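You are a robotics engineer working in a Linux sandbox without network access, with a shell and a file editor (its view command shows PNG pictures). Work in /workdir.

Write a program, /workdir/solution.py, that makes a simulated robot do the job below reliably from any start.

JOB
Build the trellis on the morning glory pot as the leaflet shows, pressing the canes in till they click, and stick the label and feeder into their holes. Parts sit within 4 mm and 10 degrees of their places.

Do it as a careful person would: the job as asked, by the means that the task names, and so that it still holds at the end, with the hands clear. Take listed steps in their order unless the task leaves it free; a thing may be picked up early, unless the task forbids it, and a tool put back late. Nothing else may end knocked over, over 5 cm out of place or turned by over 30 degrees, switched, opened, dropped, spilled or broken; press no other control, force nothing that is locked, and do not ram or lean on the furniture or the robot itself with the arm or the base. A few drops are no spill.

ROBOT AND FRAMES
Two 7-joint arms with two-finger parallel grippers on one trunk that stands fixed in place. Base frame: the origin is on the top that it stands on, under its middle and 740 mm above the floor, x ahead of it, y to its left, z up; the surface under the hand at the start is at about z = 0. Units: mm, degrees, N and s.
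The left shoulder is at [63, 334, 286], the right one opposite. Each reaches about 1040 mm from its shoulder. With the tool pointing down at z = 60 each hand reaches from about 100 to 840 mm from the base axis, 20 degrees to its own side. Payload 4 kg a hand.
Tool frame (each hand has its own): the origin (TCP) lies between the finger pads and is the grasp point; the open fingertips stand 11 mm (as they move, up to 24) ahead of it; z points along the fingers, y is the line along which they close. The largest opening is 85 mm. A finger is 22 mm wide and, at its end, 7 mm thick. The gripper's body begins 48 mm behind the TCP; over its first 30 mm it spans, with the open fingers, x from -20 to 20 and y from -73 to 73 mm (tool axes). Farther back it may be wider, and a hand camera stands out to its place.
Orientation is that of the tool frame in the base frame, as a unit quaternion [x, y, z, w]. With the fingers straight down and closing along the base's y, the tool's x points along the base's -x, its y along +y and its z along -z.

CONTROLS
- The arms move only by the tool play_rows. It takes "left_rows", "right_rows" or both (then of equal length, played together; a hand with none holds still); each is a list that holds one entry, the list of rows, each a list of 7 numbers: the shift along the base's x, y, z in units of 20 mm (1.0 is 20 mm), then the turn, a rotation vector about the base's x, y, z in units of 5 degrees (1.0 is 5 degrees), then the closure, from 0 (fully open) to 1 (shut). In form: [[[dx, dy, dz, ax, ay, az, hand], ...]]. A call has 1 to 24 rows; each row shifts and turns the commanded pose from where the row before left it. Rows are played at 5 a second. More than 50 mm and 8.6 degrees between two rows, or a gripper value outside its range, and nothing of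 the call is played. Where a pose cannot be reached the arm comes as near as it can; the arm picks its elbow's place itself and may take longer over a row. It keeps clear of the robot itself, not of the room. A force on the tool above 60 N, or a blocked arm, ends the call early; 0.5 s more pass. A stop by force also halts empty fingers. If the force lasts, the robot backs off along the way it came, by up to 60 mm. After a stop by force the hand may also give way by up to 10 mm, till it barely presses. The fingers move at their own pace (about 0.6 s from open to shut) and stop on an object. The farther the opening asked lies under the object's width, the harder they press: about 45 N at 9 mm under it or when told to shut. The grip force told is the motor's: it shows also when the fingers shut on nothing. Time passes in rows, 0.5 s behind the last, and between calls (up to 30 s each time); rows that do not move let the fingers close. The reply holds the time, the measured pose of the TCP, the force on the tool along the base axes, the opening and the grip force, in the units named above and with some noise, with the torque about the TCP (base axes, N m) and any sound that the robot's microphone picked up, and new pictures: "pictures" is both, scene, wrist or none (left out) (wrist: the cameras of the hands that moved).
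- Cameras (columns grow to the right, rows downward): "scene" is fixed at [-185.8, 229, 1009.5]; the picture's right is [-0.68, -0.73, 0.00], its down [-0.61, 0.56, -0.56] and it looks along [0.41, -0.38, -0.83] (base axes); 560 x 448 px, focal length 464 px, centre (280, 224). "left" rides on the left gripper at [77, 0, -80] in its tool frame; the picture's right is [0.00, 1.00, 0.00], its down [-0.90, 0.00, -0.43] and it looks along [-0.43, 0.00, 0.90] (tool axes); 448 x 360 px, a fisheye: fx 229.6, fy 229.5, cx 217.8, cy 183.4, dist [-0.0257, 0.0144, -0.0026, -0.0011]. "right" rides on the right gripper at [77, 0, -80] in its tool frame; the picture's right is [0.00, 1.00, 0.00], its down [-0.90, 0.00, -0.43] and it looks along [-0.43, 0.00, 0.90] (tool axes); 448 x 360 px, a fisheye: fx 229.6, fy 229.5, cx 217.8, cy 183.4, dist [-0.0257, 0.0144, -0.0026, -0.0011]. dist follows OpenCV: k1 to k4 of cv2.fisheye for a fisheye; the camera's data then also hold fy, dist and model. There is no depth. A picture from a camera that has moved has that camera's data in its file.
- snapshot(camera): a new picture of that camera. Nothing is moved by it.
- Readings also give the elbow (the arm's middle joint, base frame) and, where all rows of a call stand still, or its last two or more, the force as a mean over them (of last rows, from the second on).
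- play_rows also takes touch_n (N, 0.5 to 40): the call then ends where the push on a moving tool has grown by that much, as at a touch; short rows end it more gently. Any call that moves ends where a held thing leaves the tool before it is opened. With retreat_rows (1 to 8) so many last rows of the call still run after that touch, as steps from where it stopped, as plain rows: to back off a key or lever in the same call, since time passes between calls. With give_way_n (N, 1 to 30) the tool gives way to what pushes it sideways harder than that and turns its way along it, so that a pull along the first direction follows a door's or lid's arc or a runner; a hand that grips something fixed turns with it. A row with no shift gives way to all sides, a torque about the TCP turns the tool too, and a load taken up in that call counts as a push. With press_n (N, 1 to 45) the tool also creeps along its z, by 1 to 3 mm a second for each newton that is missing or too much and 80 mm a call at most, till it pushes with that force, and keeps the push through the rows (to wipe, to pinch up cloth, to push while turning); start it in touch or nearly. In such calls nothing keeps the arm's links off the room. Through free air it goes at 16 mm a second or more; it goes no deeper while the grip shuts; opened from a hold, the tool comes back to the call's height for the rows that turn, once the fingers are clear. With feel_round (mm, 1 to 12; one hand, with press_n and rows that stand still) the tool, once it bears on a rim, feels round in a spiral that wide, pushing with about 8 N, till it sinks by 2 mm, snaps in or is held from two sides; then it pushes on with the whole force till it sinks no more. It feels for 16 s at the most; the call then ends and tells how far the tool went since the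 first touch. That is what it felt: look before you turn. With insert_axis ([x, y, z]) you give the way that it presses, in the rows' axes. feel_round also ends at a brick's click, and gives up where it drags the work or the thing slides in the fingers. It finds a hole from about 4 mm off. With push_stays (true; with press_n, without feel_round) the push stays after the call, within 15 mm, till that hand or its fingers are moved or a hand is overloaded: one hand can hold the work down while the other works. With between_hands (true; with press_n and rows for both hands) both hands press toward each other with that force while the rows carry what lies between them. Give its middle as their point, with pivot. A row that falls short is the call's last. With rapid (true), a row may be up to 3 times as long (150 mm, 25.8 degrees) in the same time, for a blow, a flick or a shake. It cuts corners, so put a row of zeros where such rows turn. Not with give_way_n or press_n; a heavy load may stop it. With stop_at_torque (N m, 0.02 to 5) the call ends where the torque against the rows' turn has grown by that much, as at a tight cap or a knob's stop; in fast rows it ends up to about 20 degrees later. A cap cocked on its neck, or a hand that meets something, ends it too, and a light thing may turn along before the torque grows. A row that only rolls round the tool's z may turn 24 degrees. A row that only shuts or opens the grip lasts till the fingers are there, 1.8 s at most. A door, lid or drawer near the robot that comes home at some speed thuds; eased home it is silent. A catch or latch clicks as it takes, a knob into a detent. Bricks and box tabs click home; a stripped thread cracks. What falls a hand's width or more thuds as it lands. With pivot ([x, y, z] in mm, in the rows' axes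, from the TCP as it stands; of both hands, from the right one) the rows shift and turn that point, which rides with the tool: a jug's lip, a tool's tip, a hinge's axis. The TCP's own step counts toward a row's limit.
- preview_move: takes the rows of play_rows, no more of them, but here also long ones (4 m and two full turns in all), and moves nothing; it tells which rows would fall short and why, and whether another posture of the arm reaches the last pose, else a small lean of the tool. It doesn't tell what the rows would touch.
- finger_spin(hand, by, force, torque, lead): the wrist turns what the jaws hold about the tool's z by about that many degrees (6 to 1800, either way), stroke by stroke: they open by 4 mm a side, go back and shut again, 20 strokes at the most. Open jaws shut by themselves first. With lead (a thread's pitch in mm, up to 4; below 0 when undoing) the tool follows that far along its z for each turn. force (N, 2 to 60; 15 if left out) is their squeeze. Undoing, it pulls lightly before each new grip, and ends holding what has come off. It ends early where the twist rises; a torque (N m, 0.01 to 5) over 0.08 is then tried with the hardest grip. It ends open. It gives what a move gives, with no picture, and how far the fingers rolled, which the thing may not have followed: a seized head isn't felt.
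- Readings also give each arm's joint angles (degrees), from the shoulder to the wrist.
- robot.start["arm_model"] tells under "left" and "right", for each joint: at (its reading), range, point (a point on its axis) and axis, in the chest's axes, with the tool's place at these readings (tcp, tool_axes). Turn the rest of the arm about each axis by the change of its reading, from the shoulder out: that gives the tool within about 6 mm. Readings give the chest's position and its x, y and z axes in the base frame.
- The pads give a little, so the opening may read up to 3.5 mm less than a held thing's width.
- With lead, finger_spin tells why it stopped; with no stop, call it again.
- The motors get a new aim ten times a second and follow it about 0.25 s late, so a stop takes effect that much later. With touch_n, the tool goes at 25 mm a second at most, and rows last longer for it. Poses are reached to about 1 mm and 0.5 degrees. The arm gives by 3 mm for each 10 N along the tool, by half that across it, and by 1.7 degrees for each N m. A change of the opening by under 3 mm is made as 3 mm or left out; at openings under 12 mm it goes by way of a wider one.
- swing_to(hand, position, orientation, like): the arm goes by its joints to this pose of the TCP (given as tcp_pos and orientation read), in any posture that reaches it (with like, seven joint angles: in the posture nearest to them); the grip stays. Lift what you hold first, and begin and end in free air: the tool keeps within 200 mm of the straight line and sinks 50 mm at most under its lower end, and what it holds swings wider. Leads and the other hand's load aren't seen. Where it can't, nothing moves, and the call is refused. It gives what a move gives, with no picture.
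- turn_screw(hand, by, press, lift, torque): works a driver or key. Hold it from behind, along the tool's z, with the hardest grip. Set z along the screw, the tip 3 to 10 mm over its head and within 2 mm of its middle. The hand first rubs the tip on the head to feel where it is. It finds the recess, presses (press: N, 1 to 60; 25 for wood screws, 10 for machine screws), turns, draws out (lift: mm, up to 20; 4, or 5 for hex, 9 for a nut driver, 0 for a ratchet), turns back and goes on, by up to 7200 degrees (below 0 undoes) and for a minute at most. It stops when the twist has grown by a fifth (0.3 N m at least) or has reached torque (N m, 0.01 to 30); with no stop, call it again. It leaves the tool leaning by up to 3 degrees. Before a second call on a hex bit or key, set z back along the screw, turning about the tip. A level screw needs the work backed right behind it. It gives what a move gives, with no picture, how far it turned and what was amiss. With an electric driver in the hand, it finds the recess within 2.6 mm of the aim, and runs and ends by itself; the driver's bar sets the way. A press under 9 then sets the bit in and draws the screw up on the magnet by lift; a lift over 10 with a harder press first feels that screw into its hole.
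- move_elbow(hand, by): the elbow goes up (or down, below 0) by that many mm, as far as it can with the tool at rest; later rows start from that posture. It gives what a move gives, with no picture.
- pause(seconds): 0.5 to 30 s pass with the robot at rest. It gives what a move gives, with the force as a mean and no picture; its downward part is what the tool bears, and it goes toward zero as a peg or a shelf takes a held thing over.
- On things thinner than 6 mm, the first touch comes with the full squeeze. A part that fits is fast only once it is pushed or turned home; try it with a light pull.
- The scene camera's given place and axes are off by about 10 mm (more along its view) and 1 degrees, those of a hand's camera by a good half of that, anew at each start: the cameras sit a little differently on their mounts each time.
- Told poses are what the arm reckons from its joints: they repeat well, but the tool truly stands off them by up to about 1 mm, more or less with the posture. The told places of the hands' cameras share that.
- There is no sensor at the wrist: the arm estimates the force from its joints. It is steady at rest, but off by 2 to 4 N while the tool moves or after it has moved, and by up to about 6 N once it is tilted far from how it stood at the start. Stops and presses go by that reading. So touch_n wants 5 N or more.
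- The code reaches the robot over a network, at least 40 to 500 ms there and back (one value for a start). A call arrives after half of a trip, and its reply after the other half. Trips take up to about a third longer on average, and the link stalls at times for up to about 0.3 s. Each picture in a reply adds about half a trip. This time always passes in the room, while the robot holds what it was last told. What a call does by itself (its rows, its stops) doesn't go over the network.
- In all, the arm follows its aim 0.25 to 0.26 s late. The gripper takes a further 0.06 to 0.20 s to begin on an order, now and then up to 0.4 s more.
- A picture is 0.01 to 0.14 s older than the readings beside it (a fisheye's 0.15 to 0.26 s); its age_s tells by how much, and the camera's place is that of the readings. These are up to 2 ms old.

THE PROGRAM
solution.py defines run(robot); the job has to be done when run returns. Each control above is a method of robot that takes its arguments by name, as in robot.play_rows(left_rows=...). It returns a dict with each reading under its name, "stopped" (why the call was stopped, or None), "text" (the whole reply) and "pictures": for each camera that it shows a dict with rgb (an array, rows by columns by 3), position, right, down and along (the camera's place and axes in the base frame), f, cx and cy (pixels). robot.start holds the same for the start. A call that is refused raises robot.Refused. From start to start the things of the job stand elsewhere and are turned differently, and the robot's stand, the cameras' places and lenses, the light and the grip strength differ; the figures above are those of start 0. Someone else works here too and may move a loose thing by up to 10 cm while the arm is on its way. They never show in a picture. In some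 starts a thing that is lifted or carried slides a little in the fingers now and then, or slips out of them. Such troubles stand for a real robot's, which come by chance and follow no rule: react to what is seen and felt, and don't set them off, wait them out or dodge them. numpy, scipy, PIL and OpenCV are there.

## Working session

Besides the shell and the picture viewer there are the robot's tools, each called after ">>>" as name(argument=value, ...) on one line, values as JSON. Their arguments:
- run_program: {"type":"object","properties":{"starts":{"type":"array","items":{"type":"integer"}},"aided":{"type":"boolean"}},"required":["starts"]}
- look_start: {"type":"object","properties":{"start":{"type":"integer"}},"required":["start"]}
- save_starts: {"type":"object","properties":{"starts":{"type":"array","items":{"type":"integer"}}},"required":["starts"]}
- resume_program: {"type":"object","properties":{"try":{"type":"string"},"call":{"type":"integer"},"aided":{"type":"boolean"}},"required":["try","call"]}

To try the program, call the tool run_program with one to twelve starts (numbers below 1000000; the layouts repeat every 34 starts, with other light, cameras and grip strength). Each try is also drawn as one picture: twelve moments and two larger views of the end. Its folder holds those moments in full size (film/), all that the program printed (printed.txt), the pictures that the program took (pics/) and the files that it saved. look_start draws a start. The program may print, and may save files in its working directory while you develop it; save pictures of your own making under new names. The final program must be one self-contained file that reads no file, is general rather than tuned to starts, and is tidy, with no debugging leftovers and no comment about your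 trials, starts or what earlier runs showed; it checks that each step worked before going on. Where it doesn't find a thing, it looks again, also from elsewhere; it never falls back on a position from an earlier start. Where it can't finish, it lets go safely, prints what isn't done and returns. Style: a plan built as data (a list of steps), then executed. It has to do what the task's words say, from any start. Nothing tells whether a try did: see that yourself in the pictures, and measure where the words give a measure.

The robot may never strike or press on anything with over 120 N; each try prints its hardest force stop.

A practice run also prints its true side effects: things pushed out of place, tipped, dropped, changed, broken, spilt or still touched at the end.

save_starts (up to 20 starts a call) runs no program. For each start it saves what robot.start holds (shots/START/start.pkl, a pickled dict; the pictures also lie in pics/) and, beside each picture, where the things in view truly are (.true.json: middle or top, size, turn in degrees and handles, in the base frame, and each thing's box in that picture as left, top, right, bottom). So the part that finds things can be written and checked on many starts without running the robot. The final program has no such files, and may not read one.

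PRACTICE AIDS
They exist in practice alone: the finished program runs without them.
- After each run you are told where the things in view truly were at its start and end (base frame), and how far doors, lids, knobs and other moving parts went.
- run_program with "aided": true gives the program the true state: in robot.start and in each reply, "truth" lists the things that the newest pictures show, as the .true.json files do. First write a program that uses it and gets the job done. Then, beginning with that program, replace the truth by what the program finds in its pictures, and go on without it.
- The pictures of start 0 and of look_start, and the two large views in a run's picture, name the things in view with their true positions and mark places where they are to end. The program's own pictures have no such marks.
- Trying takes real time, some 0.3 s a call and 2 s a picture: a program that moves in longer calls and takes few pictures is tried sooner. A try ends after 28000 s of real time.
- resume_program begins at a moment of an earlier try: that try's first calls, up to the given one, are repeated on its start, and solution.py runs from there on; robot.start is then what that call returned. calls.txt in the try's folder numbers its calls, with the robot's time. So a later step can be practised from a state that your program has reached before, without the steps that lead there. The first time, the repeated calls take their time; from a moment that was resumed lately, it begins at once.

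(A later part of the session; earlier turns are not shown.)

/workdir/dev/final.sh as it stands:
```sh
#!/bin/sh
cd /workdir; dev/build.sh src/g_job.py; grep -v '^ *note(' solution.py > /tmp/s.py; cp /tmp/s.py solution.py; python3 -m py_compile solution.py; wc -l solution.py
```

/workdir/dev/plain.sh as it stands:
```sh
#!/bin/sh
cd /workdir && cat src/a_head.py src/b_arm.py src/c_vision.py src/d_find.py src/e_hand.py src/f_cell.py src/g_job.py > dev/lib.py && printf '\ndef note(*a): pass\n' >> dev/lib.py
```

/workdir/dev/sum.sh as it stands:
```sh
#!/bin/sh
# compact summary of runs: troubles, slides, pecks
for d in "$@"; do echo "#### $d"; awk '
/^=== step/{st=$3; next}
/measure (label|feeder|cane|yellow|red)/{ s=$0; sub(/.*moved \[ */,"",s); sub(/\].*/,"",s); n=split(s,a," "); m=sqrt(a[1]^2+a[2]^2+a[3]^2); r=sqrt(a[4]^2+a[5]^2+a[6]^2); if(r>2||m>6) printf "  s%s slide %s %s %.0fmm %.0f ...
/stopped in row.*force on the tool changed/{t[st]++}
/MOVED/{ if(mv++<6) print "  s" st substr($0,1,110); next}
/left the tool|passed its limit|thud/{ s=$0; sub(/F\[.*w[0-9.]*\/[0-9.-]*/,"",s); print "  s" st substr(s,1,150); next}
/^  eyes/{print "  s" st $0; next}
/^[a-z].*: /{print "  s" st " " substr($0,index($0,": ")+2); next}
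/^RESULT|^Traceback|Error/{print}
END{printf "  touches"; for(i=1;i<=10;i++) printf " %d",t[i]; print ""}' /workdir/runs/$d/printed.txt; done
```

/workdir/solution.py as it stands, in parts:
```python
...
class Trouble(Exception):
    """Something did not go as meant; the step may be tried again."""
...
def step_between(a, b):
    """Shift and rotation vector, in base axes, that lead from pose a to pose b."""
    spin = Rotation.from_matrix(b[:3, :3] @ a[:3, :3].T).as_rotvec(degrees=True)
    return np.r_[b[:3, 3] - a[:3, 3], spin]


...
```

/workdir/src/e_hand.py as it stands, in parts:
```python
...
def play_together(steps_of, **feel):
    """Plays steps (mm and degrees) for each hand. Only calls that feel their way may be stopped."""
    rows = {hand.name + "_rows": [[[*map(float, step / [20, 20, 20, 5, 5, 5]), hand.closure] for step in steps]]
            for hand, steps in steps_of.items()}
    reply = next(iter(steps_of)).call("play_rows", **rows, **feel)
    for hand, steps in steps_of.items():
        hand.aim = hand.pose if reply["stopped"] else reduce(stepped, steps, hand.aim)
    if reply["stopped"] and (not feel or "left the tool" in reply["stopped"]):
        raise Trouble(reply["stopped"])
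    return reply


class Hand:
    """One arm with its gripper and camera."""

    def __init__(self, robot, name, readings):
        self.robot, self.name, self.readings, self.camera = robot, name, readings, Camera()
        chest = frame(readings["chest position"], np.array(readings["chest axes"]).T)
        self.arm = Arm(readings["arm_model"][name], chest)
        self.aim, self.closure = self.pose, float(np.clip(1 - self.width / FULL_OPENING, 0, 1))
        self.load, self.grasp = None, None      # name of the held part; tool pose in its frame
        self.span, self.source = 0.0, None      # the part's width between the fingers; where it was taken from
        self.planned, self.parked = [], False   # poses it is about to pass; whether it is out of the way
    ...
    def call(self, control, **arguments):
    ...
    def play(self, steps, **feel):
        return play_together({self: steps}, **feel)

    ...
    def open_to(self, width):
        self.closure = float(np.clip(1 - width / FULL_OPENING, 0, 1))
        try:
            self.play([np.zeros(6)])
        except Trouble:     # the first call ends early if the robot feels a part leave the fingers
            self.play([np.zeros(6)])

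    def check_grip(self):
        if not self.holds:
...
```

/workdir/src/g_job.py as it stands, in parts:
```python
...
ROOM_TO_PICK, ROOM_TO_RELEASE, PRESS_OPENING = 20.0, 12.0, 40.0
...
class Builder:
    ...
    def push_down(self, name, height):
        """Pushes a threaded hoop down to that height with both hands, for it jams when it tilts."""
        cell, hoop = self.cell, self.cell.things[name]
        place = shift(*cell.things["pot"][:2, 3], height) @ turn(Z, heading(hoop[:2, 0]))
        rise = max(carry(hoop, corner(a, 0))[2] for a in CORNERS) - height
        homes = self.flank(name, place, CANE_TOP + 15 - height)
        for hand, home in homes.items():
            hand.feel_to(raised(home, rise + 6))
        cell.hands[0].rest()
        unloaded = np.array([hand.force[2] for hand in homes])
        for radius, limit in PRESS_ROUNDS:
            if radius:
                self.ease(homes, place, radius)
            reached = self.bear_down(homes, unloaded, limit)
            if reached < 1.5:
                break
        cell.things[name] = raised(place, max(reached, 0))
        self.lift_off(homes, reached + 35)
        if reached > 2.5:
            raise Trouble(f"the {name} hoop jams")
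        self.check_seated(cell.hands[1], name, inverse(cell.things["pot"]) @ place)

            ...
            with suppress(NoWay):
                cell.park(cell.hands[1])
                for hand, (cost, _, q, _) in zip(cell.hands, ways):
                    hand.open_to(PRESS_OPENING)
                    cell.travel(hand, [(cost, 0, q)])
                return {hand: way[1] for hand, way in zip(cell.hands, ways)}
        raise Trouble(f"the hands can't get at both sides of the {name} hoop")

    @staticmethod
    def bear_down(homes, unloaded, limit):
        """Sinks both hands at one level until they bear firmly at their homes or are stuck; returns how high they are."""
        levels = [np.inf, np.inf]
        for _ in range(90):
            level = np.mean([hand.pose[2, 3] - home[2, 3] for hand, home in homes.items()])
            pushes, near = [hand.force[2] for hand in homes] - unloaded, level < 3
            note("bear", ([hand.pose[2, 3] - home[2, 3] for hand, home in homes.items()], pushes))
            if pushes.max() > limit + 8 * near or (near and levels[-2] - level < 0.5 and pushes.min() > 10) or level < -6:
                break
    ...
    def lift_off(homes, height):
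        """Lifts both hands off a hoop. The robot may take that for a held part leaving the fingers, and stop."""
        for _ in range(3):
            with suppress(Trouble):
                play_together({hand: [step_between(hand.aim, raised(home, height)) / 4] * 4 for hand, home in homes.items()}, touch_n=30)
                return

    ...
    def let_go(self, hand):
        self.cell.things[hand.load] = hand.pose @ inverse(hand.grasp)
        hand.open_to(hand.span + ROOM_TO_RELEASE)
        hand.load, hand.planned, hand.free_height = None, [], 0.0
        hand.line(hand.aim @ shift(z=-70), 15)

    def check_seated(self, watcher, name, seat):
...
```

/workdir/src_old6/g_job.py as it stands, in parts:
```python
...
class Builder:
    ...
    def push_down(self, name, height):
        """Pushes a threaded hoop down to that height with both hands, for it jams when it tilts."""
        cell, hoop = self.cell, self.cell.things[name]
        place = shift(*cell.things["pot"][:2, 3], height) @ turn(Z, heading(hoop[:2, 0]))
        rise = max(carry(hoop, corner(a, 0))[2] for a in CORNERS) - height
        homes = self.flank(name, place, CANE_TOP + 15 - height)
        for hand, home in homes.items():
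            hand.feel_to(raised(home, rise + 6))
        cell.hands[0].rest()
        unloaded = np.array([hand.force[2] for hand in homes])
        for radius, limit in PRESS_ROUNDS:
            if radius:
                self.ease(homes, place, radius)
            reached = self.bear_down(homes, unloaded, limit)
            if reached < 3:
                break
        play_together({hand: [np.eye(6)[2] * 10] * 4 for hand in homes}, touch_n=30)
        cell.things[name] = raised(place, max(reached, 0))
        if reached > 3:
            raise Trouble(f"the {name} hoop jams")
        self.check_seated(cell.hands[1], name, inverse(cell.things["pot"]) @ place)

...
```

>>> run_program(starts=[223,224,225,226,227,228,229,230], aided=true)

```text
start 223: the program ran to its end; ended at 1433 s after 709 calls; force stops 0; side effects: none; picture: runs/050_start223/film.png
truly, at the start (base frame, mm): yellow hoop middle [295.0, -162.0, 6.0], turned -110.0 degrees; red hoop middle [546.0, -259.0, 6.0], turned 94.0 degrees; plant label middle [528.0, 39.0, 51.0], turned -88.0 degrees; plant feeder middle [530.0, -22.0, 62.0], turned -88.0 degrees; green cane middle [261.0, 345.0, 17.0], turned -156.0 degrees; green cane middle [299.0, 363.0, 17.0], turned 24.0 degrees; green cane middle [340.0, 381.0, 17.0], turned 24.0 degrees; green cane middle [380.0, 399.0, 17.0], turned 24.0 degrees; trellis leaflet middle [604.0, 428.0, 133.0], turned -92.0 degrees; morning glory pot middle [405.0, 90.0, 106.0], turned -90.0 degrees; label block middle [529.0, 9.0, 18.0], turned -88.0 degrees; cane rest middle [321.0, 370.0, 8.0], turned -66.0 degrees
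truly, at the end (base frame, mm): yellow hoop middle [405.0, 90.0, 226.0], turned 0.0 degrees; red hoop middle [405.0, 90.0, 346.0], turned 180.0 degrees; plant label middle [363.0, 110.0, 115.0], turned -89.0 degrees; plant feeder middle [383.0, 52.0, 126.0], turned -92.0 degrees; green cane middle [339.0, 156.0, 223.0], turned -120.0 degrees; green cane middle [339.0, 23.0, 223.0], turned 135.0 degrees; green cane middle [472.0, 156.0, 223.0], turned -76.0 degrees; green cane middle [472.0, 23.0, 223.0], turned -94.0 degrees
                                                                                                                                                                                                                                                                                                                                                                                                                                                                                                                                                                                                                                                                                                                                                                                                                                                                                                                                                                                                                                                                                                                                                                                                                                                                                                                                                                                                                                                                                                                                                                                                                                                                                                                                                                                                                                                                                                                                         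                                                                                                                                                                                                                                                                                                                                                                                                                                                                                                                                                                                                                  
RESULT DONE real 1923s cpu 138s mem 206

start 224: the program ran to its end; ended at 1683 s after 739 calls; force stops 0; side effects: none; picture: runs/050_start224/film.png
truly, at the start (base frame, mm): yellow hoop middle [345.0, -135.0, 6.0], turned 170.0 degrees; red hoop middle [605.0, -288.0, 6.0], turned -26.0 degrees; plant label middle [564.0, 16.0, 51.0], turned -64.0 degrees; plant feeder middle [590.0, -40.0, 62.0], turned -64.0 degrees; green cane middle [226.0, 318.0, 17.0], turned -162.0 degrees; green cane middle [266.0, 331.0, 17.0], turned 18.0 degrees; green cane middle [307.0, 345.0, 17.0], turned 18.0 degrees; green cane middle [349.0, 359.0, 17.0], turned 18.0 degrees; trellis leaflet middle [612.0, 482.0, 133.0], turned -99.0 degrees; morning glory pot middle [405.0, 90.0, 106.0], turned -90.0 degrees; label block middle [577.0, -11.0, 18.0], turned -64.0 degrees; cane rest middle [288.0, 336.0, 8.0], turned -72.0 degrees
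truly, at the end (base frame, mm): yellow hoop middle [405.0, 90.0, 226.0], turned 90.0 degrees; red hoop middle [404.0, 89.0, 346.0], turned 90.0 degrees; plant label middle [363.0, 110.0, 115.0], turned -90.0 degrees; plant feeder middle [382.0, 56.0, 126.0], turned -96.0 degrees; green cane middle [338.0, 156.0, 223.0], turned -135.0 degrees; green cane middle [338.0, 24.0, 223.0], turned 121.0 degrees; green cane middle [471.0, 23.0, 223.0], turned 101.0 degrees; green cane middle [471.0, 156.0, 223.0], turned -75.0 degrees
                                                                                                                                                                                                                                                                                                                                                                                                                                                                                                                                                                                                                                                                                                                                                                                                                                                                                                                                                                                                                                                                                                                                                                                                                                                                                                                                                                                                                                                                                                                                                                                                                                                                                                                                                                                                                                                                                                                                         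                                                                                                                                                                                                                                                                                                                                                                                                                                                                                                                                                                                                                  
RESULT DONE real 2212s cpu 133s mem 203

start 225: the program ran to its end; ended at 1543 s after 749 calls; force stops 0; side effects: none; picture: runs/050_start225/film.png
truly, at the start (base frame, mm): yellow hoop middle [271.0, -146.0, 6.0], turned 162.0 degrees; red hoop middle [552.0, -231.0, 6.0], turned -166.0 degrees; plant label middle [604.0, 44.0, 51.0], turned -59.0 degrees; plant feeder middle [635.0, -9.0, 62.0], turned -59.0 degrees; green cane middle [230.0, 387.0, 17.0], turned -172.0 degrees; green cane middle [272.0, 392.0, 17.0], turned 8.0 degrees; green cane middle [316.0, 398.0, 17.0], turned 8.0 degrees; green cane middle [359.0, 404.0, 17.0], turned 8.0 degrees; trellis leaflet middle [548.0, 462.0, 133.0], turned -86.0 degrees; cane rest middle [295.0, 393.0, 8.0], turned -82.0 degrees; morning glory pot middle [405.0, 90.0, 106.0], turned -90.0 degrees; label block middle [620.0, 18.0, 18.0], turned -59.0 degrees
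truly, at the end (base frame, mm): yellow hoop middle [405.0, 90.0, 226.0], turned 0.0 degrees; red hoop middle [405.0, 90.0, 346.0], turned -90.0 degrees; plant label middle [364.0, 110.0, 115.0], turned -91.0 degrees; plant feeder middle [380.0, 55.0, 126.0], turned -59.0 degrees; green cane middle [339.0, 157.0, 223.0], turned -135.0 degrees; green cane middle [338.0, 24.0, 223.0], turned -55.0 degrees; green cane middle [472.0, 156.0, 223.0], turned -35.0 degrees; green cane middle [471.0, 23.0, 223.0], turned -91.0 degrees
                                                                                                                                                                                                                                                                                                                                                                                                                                                                                                                                                                                                                                                                                                                                                                                                                                                                                                                                                                                                                                                                                                                                                                                                                                                                                                                                                                                                                                                                                                                                                                                                                                                                                                                                                                                                                                                                                                                                         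                                                                                                                                                                                                                                                                                                                                                                                                                                                                                                                                                                                                                  
RESULT DONE real 2067s cpu 144s mem 205

start 226: the program ran to its end; ended at 1610 s after 788 calls; force stops 0; side effects: none; picture: runs/050_start226/film.png
truly, at the start (base frame, mm): yellow hoop middle [221.0, -481.0, 6.0], turned -86.0 degrees; red hoop middle [473.0, -552.0, 6.0], turned -66.0 degrees; plant label middle [518.0, -280.0, 51.0], turned -94.0 degrees; plant feeder middle [514.0, -342.0, 62.0], turned -94.0 degrees; green cane middle [164.0, 78.0, 17.0], turned 158.0 degrees; green cane middle [203.0, 63.0, 17.0], turned -22.0 degrees; green cane middle [244.0, 46.0, 17.0], turned -22.0 degrees; green cane middle [285.0, 30.0, 17.0], turned -22.0 degrees; trellis leaflet middle [523.0, 142.0, 133.0], turned -77.0 degrees; morning glory pot middle [355.0, -260.0, 106.0], turned -90.0 degrees; label block middle [516.0, -310.0, 18.0], turned -94.0 degrees; cane rest middle [223.0, 52.0, 8.0], turned -112.0 degrees
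truly, at the end (base frame, mm): yellow hoop middle [355.0, -260.0, 226.0], turned -90.0 degrees; red hoop middle [355.0, -260.0, 346.0], turned 0.0 degrees; plant label middle [313.0, -240.0, 115.0], turned -90.0 degrees; plant feeder middle [331.0, -296.0, 126.0], turned -158.0 degrees; green cane middle [289.0, -194.0, 223.0], turned -85.0 degrees; green cane middle [289.0, -326.0, 223.0], turned 90.0 degrees; green cane middle [422.0, -194.0, 223.0], turned -91.0 degrees; green cane middle [422.0, -327.0, 223.0], turned -94.0 degrees
                                                                                                                                                                                                                                                                                                                                                                                                                                                                                                                                                                                                                                                                                                                                                                                                                                                                                                                                                                                                                                                                                                                                                                                                                                                                                                                                                                                                                                                                                                                                                                                                                                                                                                                                                                                                                                                                                                                             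                                                                                                                                                                                                                                                                                                                                                                                                                                                                                                                                                                                                                              
RESULT DONE real 2198s cpu 142s mem 204

start 227: the program ran to its end; ended at 1451 s after 732 calls; force stops 0; side effects: none; picture: runs/050_start227/film.png
truly, at the start (base frame, mm): yellow hoop middle [257.0, -139.0, 6.0], turned 100.0 degrees; red hoop middle [543.0, -290.0, 6.0], turned 141.0 degrees; plant label middle [598.0, -17.0, 51.0], turned -62.0 degrees; plant feeder middle [627.0, -72.0, 62.0], turned -62.0 degrees; green cane middle [232.0, 322.0, 17.0], turned -175.0 degrees; green cane middle [274.0, 326.0, 17.0], turned 5.0 degrees; green cane middle [317.0, 330.0, 17.0], turned 5.0 degrees; green cane middle [361.0, 334.0, 17.0], turned 5.0 degrees; trellis leaflet middle [598.0, 459.0, 133.0], turned -100.0 degrees; morning glory pot middle [405.0, 90.0, 106.0], turned -90.0 degrees; cane rest middle [297.0, 325.0, 8.0], turned -85.0 degrees; label block middle [612.0, -44.0, 18.0], turned -62.0 degrees
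truly, at the end (base frame, mm): yellow hoop middle [405.0, 90.0, 226.0], turned 90.0 degrees; red hoop middle [406.0, 90.0, 346.0], turned -90.0 degrees; plant label middle [364.0, 110.0, 115.0], turned -90.0 degrees; plant feeder middle [381.0, 54.0, 126.0], turned -93.0 degrees; green cane middle [338.0, 156.0, 223.0], turned -103.0 degrees; green cane middle [472.0, 24.0, 223.0], turned 118.0 degrees; green cane middle [339.0, 23.0, 223.0], turned 120.0 degrees; green cane middle [471.0, 157.0, 223.0], turned -76.0 degrees
                                                                                                                                                                                                                                                                                                                                                                                                                                                                                                                                                                                                                                                                                                                                                                                                                                                                                                                                                                                                                                                                                                                                                                                                                                                                                                                                                                                                                                                                                                                                                                                                                                                                                                                                                                                                                                                                                                                                        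                                                                                                                                                                                                                                                                                                                                                                                                                                                                                                                                                                                                                   
RESULT DONE real 1952s cpu 136s mem 205

start 228: the program ran to its end; ended at 1596 s after 842 calls; force stops 0; side effects: none; picture: runs/050_start228/film.png
truly, at the start (base frame, mm): yellow hoop middle [230.0, -122.0, 6.0], turned -101.0 degrees; red hoop middle [464.0, -206.0, 6.0], turned -1.0 degrees; plant label middle [499.0, 31.0, 51.0], turned -101.0 degrees; plant feeder middle [487.0, -29.0, 62.0], turned -101.0 degrees; green cane middle [199.0, 378.0, 17.0], turned -174.0 degrees; green cane middle [241.0, 382.0, 17.0], turned 5.0 degrees; green cane middle [285.0, 386.0, 17.0], turned 5.0 degrees; green cane middle [328.0, 390.0, 17.0], turned 5.0 degrees; morning glory pot middle [355.0, 140.0, 106.0], turned -90.0 degrees; trellis leaflet middle [524.0, 535.0, 133.0], turned -102.0 degrees; label block middle [494.0, 2.0, 18.0], turned -101.0 degrees; cane rest middle [264.0, 381.0, 8.0], turned -85.0 degrees
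truly, at the end (base frame, mm): yellow hoop middle [355.0, 140.0, 226.0], turned 1.0 degrees; red hoop middle [355.0, 140.0, 346.0], turned -180.0 degrees; plant label middle [313.0, 160.0, 115.0], turned -89.0 degrees; plant feeder middle [331.0, 104.0, 126.0], turned 135.0 degrees; green cane middle [288.0, 206.0, 223.0], turned -102.0 degrees; green cane middle [289.0, 73.0, 223.0], turned 121.0 degrees; green cane middle [422.0, 74.0, 223.0], turned 104.0 degrees; green cane middle [421.0, 207.0, 223.0], turned -75.0 degrees
                                                                                                                                                                                                                                                                                                                                                                                                                                                                                                                                                                                                                                                                                                                                                                                                                                                                                                                                                                                                                                                                                                                                                                                                                                                                                                                                                                                                                                                                                                                                                                                                                                                                                                                                                                                                                                                                                                                                     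                                                                                                                                                                                                                                                                                                                                                                                                                                                                                                                                                                                                                      
RESULT DONE real 2081s cpu 137s mem 204

start 229: the program ran to its end; ended at 1418 s after 766 calls; force stops 0; side effects: none; picture: runs/050_start229/film.png
truly, at the start (base frame, mm): yellow hoop middle [193.0, -163.0, 6.0], turned -89.0 degrees; red hoop middle [489.0, -223.0, 6.0], turned 174.0 degrees; plant label middle [530.0, 19.0, 51.0], turned -120.0 degrees; plant feeder middle [499.0, -34.0, 62.0], turned -120.0 degrees; green cane middle [229.0, 367.0, 17.0], turned -169.0 degrees; green cane middle [270.0, 375.0, 17.0], turned 11.0 degrees; green cane middle [313.0, 383.0, 17.0], turned 11.0 degrees; green cane middle [357.0, 391.0, 17.0], turned 11.0 degrees; trellis leaflet middle [528.0, 493.0, 133.0], turned -89.0 degrees; morning glory pot middle [355.0, 90.0, 106.0], turned -90.0 degrees; cane rest middle [293.0, 377.0, 8.0], turned -79.0 degrees; label block middle [515.0, -7.0, 18.0], turned -120.0 degrees
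truly, at the end (base frame, mm): yellow hoop middle [355.0, 90.0, 226.0], turned -90.0 degrees; red hoop middle [355.0, 90.0, 346.0], turned 0.0 degrees; plant label middle [313.0, 110.0, 115.0], turned -90.0 degrees; plant feeder middle [331.0, 54.0, 126.0], turned -166.0 degrees; green cane middle [288.0, 156.0, 223.0], turned -103.0 degrees; green cane middle [289.0, 23.0, 223.0], turned 135.0 degrees; green cane middle [422.0, 24.0, 223.0], turned 118.0 degrees; green cane middle [421.0, 157.0, 223.0], turned -90.0 degrees
                                                                                                                                                                                                                                                                                                                                                                                                                                                                                                                                                                                                                                                                                                                                                                                                                                                                                                                                                                                                                                                                                                                                                                                                                                                                                                                                                                                                                                                                                                                                                                                                                                                                                                                                                                                                                                                                                                                                        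                                                                                                                                                                                                                                                                                                                                                                                                                                                                                                                                                                                                                   
RESULT DONE real 1924s cpu 132s mem 203

start 230: the program ran to its end; ended at 1533 s after 726 calls; force stops 0; side effects: none; picture: runs/050_start230/film.png
truly, at the start (base frame, mm): yellow hoop middle [286.0, -158.0, 6.0], turned -68.0 degrees; red hoop middle [562.0, -309.0, 6.0], turned -113.0 degrees; plant label middle [613.0, 10.0, 51.0], turned -98.0 degrees; plant feeder middle [604.0, -51.0, 62.0], turned -98.0 degrees; green cane middle [278.0, 432.0, 17.0], turned -177.0 degrees; green cane middle [321.0, 434.0, 17.0], turned 3.0 degrees; green cane middle [364.0, 436.0, 17.0], turned 3.0 degrees; green cane middle [408.0, 438.0, 17.0], turned 3.0 degrees; trellis leaflet middle [623.0, 434.0, 133.0], turned -88.0 degrees; cane rest middle [344.0, 433.0, 8.0], turned -87.0 degrees; morning glory pot middle [405.0, 90.0, 106.0], turned -90.0 degrees; label block middle [609.0, -19.0, 18.0], turned -98.0 degrees
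truly, at the end (base frame, mm): yellow hoop middle [405.0, 90.0, 226.0], turned -180.0 degrees; red hoop middle [405.0, 90.0, 346.0], turned 0.0 degrees; plant label middle [364.0, 110.0, 115.0], turned -90.0 degrees; plant feeder middle [381.0, 54.0, 126.0], turned -131.0 degrees; green cane middle [339.0, 156.0, 223.0], turned -103.0 degrees; green cane middle [472.0, 156.0, 223.0], turned -43.0 degrees; green cane middle [339.0, 23.0, 223.0], turned 135.0 degrees; green cane middle [472.0, 23.0, 223.0], turned -78.0 degrees
                                                                                                                                                                                                                                                                                                                                                                                                                                                                                                                                                                                                                                                                                                                                                                                                                                                                                                                                                                                                                                                                                                                                                                                                                                                                                                                                                                                                                                                                                                                                                                                                                                                                                                                                                                                                                                                                                                                                       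                                                                                                                                                                                                                                                                                                                                                                                                                                                                                                                                                                                                                    
RESULT DONE real 2052s cpu 140s mem 203
```

```bash
cd /workdir; dev/sum.sh $(cd runs; ls -d 050_*) 2>&1 | grep -v -E "slide (yellow|red) .* [0-7]mm [0-4]deg|^RESULT DONE|eyes aside \[[01]\.[0-9 ] [01]\.[0-9 ] [01]\.[0-9 ] [01]\.[0-9 ]\]|forced|touches|slide cane|  s(8|10)   #.*left the tool" | cut -c1-170 | head -90
```

```text
#### 050_start223
  s2 slide feeder .88/.81/.43 8mm 0deg
  s7 yellow by -12
  s7 slide yellow .90/.75/.74 0mm 5deg
  s7 the yellow has slid in the fingers, or the pot has shifted
  s7 slide yellow .80/.69/.60 0mm 5deg
  s7 slide yellow .81/.67 0mm 5deg
  s9 slide red .95/.94/.94 0mm 5deg
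  s9 red by -39
  s9 the red is not between the fingers
#### 050_start224
  s2 slide feeder .86/.75/.48 8mm 1deg
  s3  MOVED plant feeder [380.0, 56.0, 126.0] -95.0 -> [383.0, 56.0, 126.0] -95.0 3
  s7 yellow by -42
  s7 the yellow is not between the fingers
  s7 slide yellow .86/.78 0mm 5deg
  s7 slide yellow .90/.89 0mm 5deg
  s7 slide yellow .90/.88 0mm 5deg
  s9 red by -13
  s9 the red has slid in the fingers, or the pot has shifted
  s9 slide red .95/.93 0mm 5deg
  s9 slide red .96/.94 0mm 5deg
#### 050_start225
  s7 yellow by -26
  s7   #448 t967.8 swing l  p[309.4, -69.9, 352.1]  ['heard: thud, thud', 'stopped (left hand): the held thing left the tool; the commanded pose is now th
  s7thread the yellow hoop on the canes: the left arm was stopped: stopped (left hand): the held thing left the tool; the commanded pose is now the measur
  s7 slide yellow .83/.74 0mm 5deg
  s9 red by 22
  s9 slide red .99/.93/.90 0mm 5deg
  s9 the red has slid in the fingers, or the pot has shifted
  s9 slide red .97/.96/.93 0mm 5deg
  s9 slide red .96/.93 0mm 5deg
#### 050_start226
  s7 yellow by -24
  s7 the fingers don't get round the yellow
  s7 slide yellow .75/.75/.52 0mm 5deg
  s7 slide yellow .81/.51 0mm 5deg
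  s9 slide red .95/.94/.86 0mm 5deg
  s9 slide red .97/.96/.86 0mm 5deg
  s9 red by 29
  s9 slide red .96/.87/.79 0mm 5deg
  s9 the red has slid in the fingers, or the pot has shifted
  s9 slide red .95/.92/.87 0mm 5deg
#### 050_start227
  s7 yellow by 16
  s7 the yellow has slid in the fingers, or the pot has shifted
  s7 slide yellow .85/.74 0mm 5deg
  s7 slide yellow .83/.76 0mm 5deg
  s9 slide red .97/.94/.90 0mm 5deg
  s9 slide red .97/.92/.92 0mm 5deg
  s9 red by -38
  s9 the red is not between the fingers
  s9 slide red .98/.93/.91 0mm 5deg
  s9 slide red .93/.91 0mm 5deg
#### 050_start228
  s2 slide feeder .88/.83/.58 8mm 0deg
  s7 yellow by -44
  s7 the yellow is not between the fingers
  s7 slide yellow .83/.83/.79 0mm 5deg
  s7 slide yellow .84/.84 0mm 5deg
  s7 slide yellow .86/.80 0mm 5deg
  s8push the yellow hoop down to the collars: stopped in row 2 (right hand): the held thing left the tool; the commanded pose is now the measured one
  s9 red by -39
  s9 the red is not between the fingers
  s9 slide red .95/.93 0mm 5deg
#### 050_start229
  s7 yellow by -33
  s7 the yellow is not between the fingers
  s7 slide yellow .82/.81/.80 0mm 5deg
  s9 slide red .98/.94/.88 0mm 5deg
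  s9 red by -40
  s9 the red is not between the fingers
  s9 slide red .97/.94/.91 0mm 5deg
  s10push the red hoop down to the shoulders: stopped in row 2 (left hand): the held thing left the tool; the commanded pose is now the measured one
#### 050_start230
  s7 yellow by 22
  s7 slide yellow .83/.69/.68 3mm 6deg
  s7 the yellow has slid in the fingers, or the pot has shifted
  s7 slide yellow .95/.73/.72 0mm 5deg
  s7 slide yellow .95/.80 0mm 5deg
  s9 slide red .96/.96/.93 0mm 5deg
  s9 red by -43
  s9 the red is not between the fingers
```

```bash
cd /workdir; grep -B7 -A2 "^push the" runs/050_start228/printed.txt runs/050_start229/printed.txt | cut -d- -f2- | cut -c1-210; awk '/^=== step 8 /,/^=== step 9/' runs/050_start228/printed.txt | grep bear | tr -s ' ' | sed 's/ bear//' | tr '\n' ';' | cut -c1-1500
```

```text
  bear [12.9 14.1] [ 8. 15.]
  bear [8.5 7.8] [ 8. 15.]
  bear [5.4 5.6] [ 9. 15.]
  bear [3.8 3.3] [ 8. 14.]
  bear [1.6 1.1] [ 8. 14.]
  bear [-0.4 -0.7] [ 7. 12.]
   #610 t1209.4 play_ l  p[355.7, 226.4, 256.8] F[2.1, -0.2, 1.0] w40.0/0.1 ['stopped in row 2 (right hand): the held thing left the tool; the commanded pose is now the measured one']
runs/050_start228/printed.txt:push the yellow hoop down to the collars: stopped in row 2 (right hand): the held thing left the tool; the commanded pose is now the measured one
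--- trouble610
   #612 t1211.3 play_ l  p[355.4, 226.3, 260.2] F[2.2, -0.7, -0.9] w40.0/0.0 
-
  bear [4.5 6.3] [ 7. 13.]
  bear [4.1 5.9] [ 9. 17.]
  bear [3.5 5.2] [11. 20.]
  bear [2.1 3.1] [12. 21.]
  bear [1.1 0.9] [13. 21.]
  bear [0.4 0.2] [17. 22.]
   #731 t1370.7 play_ l  p[354.3, 180.1, 374.7] F[-1.4, 0.5, 3.1] w41.2/0.1 ['stopped in row 2 (left hand): the held thing left the tool; the commanded pose is now the measured one']
runs/050_start229/printed.txt:push the red hoop down to the shoulders: stopped in row 2 (left hand): the held thing left the tool; the commanded pose is now the measured one
--- trouble731
   #733 t1372.7 play_ l  p[353.9, 180.3, 378.8] F[-1.1, 0.1, 1.0] w40.0/0.0 
 [129.4 128.7] [0. 0.]; [123.2 123. ] [ 1. -1.]; [117.2 117.8] [ 2. -1.]; [115.2 115.9] [8. 4.]; [107. 106.5] [1. 1.]; [104. 107.] [6. 9.]; [103. 106.1] [ 7. 13.]; [101.5 103.6] [ 6. 14.]; [97.3 96.4] [ 7. 16.]; [91.7 92.7] [ 9. 17.]; [86. 86.1] [ 8. 16.]; [80.5 81. ] [ 8. 16.]; [75.4 75.1] [ 8. 16.]; [69.6 69.3] [ 7. 16.]; [63.8 63.9] [ 8. 16.]; [57.7 58.1] [ 8. 15.]; [53. 52.6] [ 8. 16.]; [47. 47.8] [ 9. 16.]; [42. 42.5] [ 9. 16.]; [36.4 35.3] [ 8. 14.]; [30.2 30.7] [ 8. 16.]; [24.8 25.1] [ 9. 16.]; [19.4 18.4] [ 9. 15.]; [12.9 14.1] [ 8. 15.]; [8.5 7.8] [ 8. 15.]; [5.4 5.6] [ 9. 15.]; [3.8 3.3] [ 8. 14.]; [1.6 1.1] [ 8. 14.]; [-0.4 -0.7] [ 7. 12.]; [129.2 129. ] [0. 0.]; [123.6 123.4] [ 0. -1.]; [117.6 117.4] [-0. -0.]; [111.8 111.7] [-0. -0.]; [106.7 107. ] [ 0. -1.]; [101.5 100.6] [ 0. -1.]; [95.3 95.1] [ 0. -1.]; [89.3 89.6] [-0. -1.]; [84.3 83.7] [-0. -1.]; [78.8 78. ] [0. 0.]; [72.4 73. ] [-0. 0.]; [67.9 67.8] [-0. 0.]; [61.5 61.6] [ 0. -0.]; [55.8 55.8] [ 0. -0.]; [50.5 50.2] [ 0. -0.]; [44.8 45.3] [ 0. -1.]; [39.4 39.3] [-0. -1.]; [34.1 33.9] [-1. -2.]; [27.8 27.8] [-0.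 -2.]; [22.7 22.6] [ 0. -2.]; [16.5 16.7] [ 2. -2.]; [10.9 11.2] [ 1. -2.]; [5.5 5.3] [-0. -1.]; [3.4 3.5] [-0. -1.]; [1.8 1.3] [-1. -2.]; [-0.4 -0.8] [-0. -2.]; [-0.9 -1. ] [4. 0.]; [-0.9 -1. ] [9. 4.]; [-1. -1.2] [13. 7.]; [-1.3 -1.1] [18. 12.];
```

```bash
cd /workdir; cp -r src src_old7; python3 - <<'EOF'
def rep(a,b):
    global s
    assert s.count(a)==1,a
    s=s.replace(a,b)
p='src/e_hand.py'; s=open(p).read()
rep(s[s.index('    reply = next(iter(steps_of)).call("play_rows"'):s.index('\n\nclass Hand:')],'''    goals = {hand: reduce(stepped, steps, hand.aim) for hand, steps in steps_of.items()}
    reply = next(iter(steps_of)).call("play_rows", **rows, **feel)
    for hand, goal in goals.items():
        hand.aim = hand.pose if reply["stopped"] else goal
    lost = "left the tool" in (reply["stopped"] or "")
    if lost and not any(hand.load for hand in goals):   # fingers that only pressed on a part came off it: go on
        return play_together({hand: [step_between(hand.aim, goals[hand]) / len(steps)] * len(steps)
                              for hand, steps in steps_of.items()}, **feel)
    if lost or (reply["stopped"] and not feel):
        raise Trouble(reply["stopped"])
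    return reply
''')
rep('''        try:
            self.play([np.zeros(6)])
        except Trouble:     # the first call ends early if the robot feels a part leave the fingers
            self.play([np.zeros(6)])
''','''        self.play([np.zeros(6)])
''')
open(p,'w').write(s)
p='src/g_job.py'; s=open(p).read()
rep(s[s.index('    @staticmethod\n    def lift_off'):s.index('    @staticmethod\n    def ease')],'')
rep('''        self.lift_off(homes, reached + 35)
''','''        play_together({hand: [np.eye(6)[2] * 10] * 4 for hand in homes}, touch_n=30)
''')
rep('''        hand.open_to(hand.span + ROOM_TO_RELEASE)
        hand.load, hand.planned, hand.free_height = None, [], 0.0
''','''        hand.load, hand.planned, hand.free_height = None, [], 0.0
        hand.open_to(hand.span + ROOM_TO_RELEASE)
''')
open(p,'w').write(s)
EOF
grep -n "open_to" src/*.py; sh dev/plain.sh; export OMP_NUM_THREADS=1 OPENBLAS_NUM_THREADS=1; (cd dev; timeout 500 python3 mock.py 3 11 | cut -c1-60 & timeout 500 python3 mock.py 20 29 | cut -c1-60; wait); dev/final.sh; grep -n -i -E "note\(|truth|debug|pickle|open\(|start [0-9]|trial|TODO" solution.py; python3 -m pyflakes solution.py 2>&1 | head; awk 'length>135' solution.py | wc -l; grep -n "#" solution.py | grep -v -- "-----" | cut -c1-170
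```

```text
src/e_hand.py:121:    def open_to(self, width):
src/g_job.py:202:                hand.open_to(span + ROOM_TO_PICK)
src/g_job.py:215:            hand.open_to(hand.span + room)
src/g_job.py:220:        hand.open_to(0)
src/g_job.py:277:        watcher.open_to(FULL_OPENING)
src/g_job.py:396:                    hand.open_to(PRESS_OPENING)
src/g_job.py:430:        hand.open_to(hand.span + ROOM_TO_RELEASE)
src/g_job.py:462:                hand.open_to(hand.span + ROOM_TO_PICK)
20 OK calls 534 sw 169 slack 4 71s 85/22 85/22 ll:L11 72/32 
29 OK calls 549 sw 184 slack 11 70s 70/22 85/22 ll:L10 64/32
3 OK calls 555 sw 190 slack 9 59s 32/31 85/22 ll:R6 28/32 fr
11 OK calls 587 sw 221 slack 1 83s 85/22 84/22 ll:L1 64/32 f
built
1716 solution.py
python3.13: No module named pyflakes
4
98:SWING_MARGINS = (25, 25, 18, 12, 12)    # room left round a swing; less if no way is found
99:BATCH = 128                             # postures checked at once, which bounds the memory needed
233:    room: np.ndarray = None     # points that are better left free
372:# An outline is a list of (colour channel, samples). A sample is a point on an edge, the edge's
373:# direction there, and the direction toward the side where the channel is brighter.
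686:# For each kind: how it rests as supplied, the turns to try that at, and how it may rest after a fall.
814:WORKING_ROOM = 55.0     # kept free round a working hand's TCP, as the robot holds its hands apart
826:    if lost and not any(hand.load for hand in goals):   # fingers that only pressed on a part came off it: go on
842:        self.load, self.grasp = None, None      # name of the held part; tool pose in its frame
843:        self.span, self.source = 0.0, None      # the part's width between the fingers; where it was taken from
844:        self.planned, self.parked = [], False   # poses it is about to pass; whether it is out of the way
845:        self.free_height, self.clicks = 0.0, 0  # where it came down from; clicks heard so far
846:        self.tries = 0                          # tries to fit the part with this grip
1024:        self.things, self.seats = {}, {}    # poses: in the base frame; of fitted parts, in the pot's frame
1192:GATE, HOVER, LIFT, NEAR = 50.0, 18.0, 120.0, 50.0   # heights above the mouth (two) and above the grasp (two)
1195:SETBACKS = (Trouble, LookupError, ValueError, cv2.error)    # after these a step is tried again
1196:PECKS = [0.85 * np.sqrt(k) * direction(137.5 * k, 0) for k in range(10)]     # where to feel for a hole
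1197:PRESS_ROUNDS = ((0, 24), (1.5, 24), (2.5, 32), (3.5, 40))   # circle that eases a stuck hoop, force on each hand
1202:    span: float         # its width between the fingers
1203:    grasps: list        # (cost, tool pose in the part's frame)
1204:    turns: list         # (cost, angle) by which the fitted part may be turned
1205:    depth: float        # how far it travels from first meeting its place
1206:    push: float = 0.0   # force that takes it home
1208:    makeshifts: tuple = ()  # (span, tool pose) that pick it up after a fall and leave its head free for the other hand
1245:# Ways in which a part may have slid between the pads, in the tool frame; the likeliest first.
1248:# Slides of a part along itself, which barely change its outline; in its own frame.
1310:            if hand.holds and hand.clicks == clicks:    # otherwise it is fast, or may have dropped into place
```

```bash
cd /workdir; python3 - <<'EOF'
import ast,collections
src=open('solution.py').read(); t=ast.parse(src)
uses=collections.Counter([n.id for n in ast.walk(t) if isinstance(n,ast.Name) and isinstance(n.ctx,ast.Load)]+[n.attr for n in ast.walk(t) if isinstance(n,ast.Attribute) and isinstance(n.ctx,ast.Load)])
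defs=[n.name for n in ast.walk(t) if isinstance(n,(ast.FunctionDef,ast.ClassDef))]+[n.id for b in t.body if isinstance(b,ast.Assign) for x in b.targets for n in ast.walk(x) if isinstance(n,ast.Name)]+[(a.asname or a.name) for b in t.body if isinstance(b,(ast.Import,ast.ImportFrom)) for a in b.names]
print('unused:',[d for d in defs if not uses[d] and not d.startswith('__')])
EOF
cp solution.py cand_051.py; md5sum solution.py
```

```text
unused: ['run']
625b83f5c840a18a138910190c6ca39e  solution.py
```

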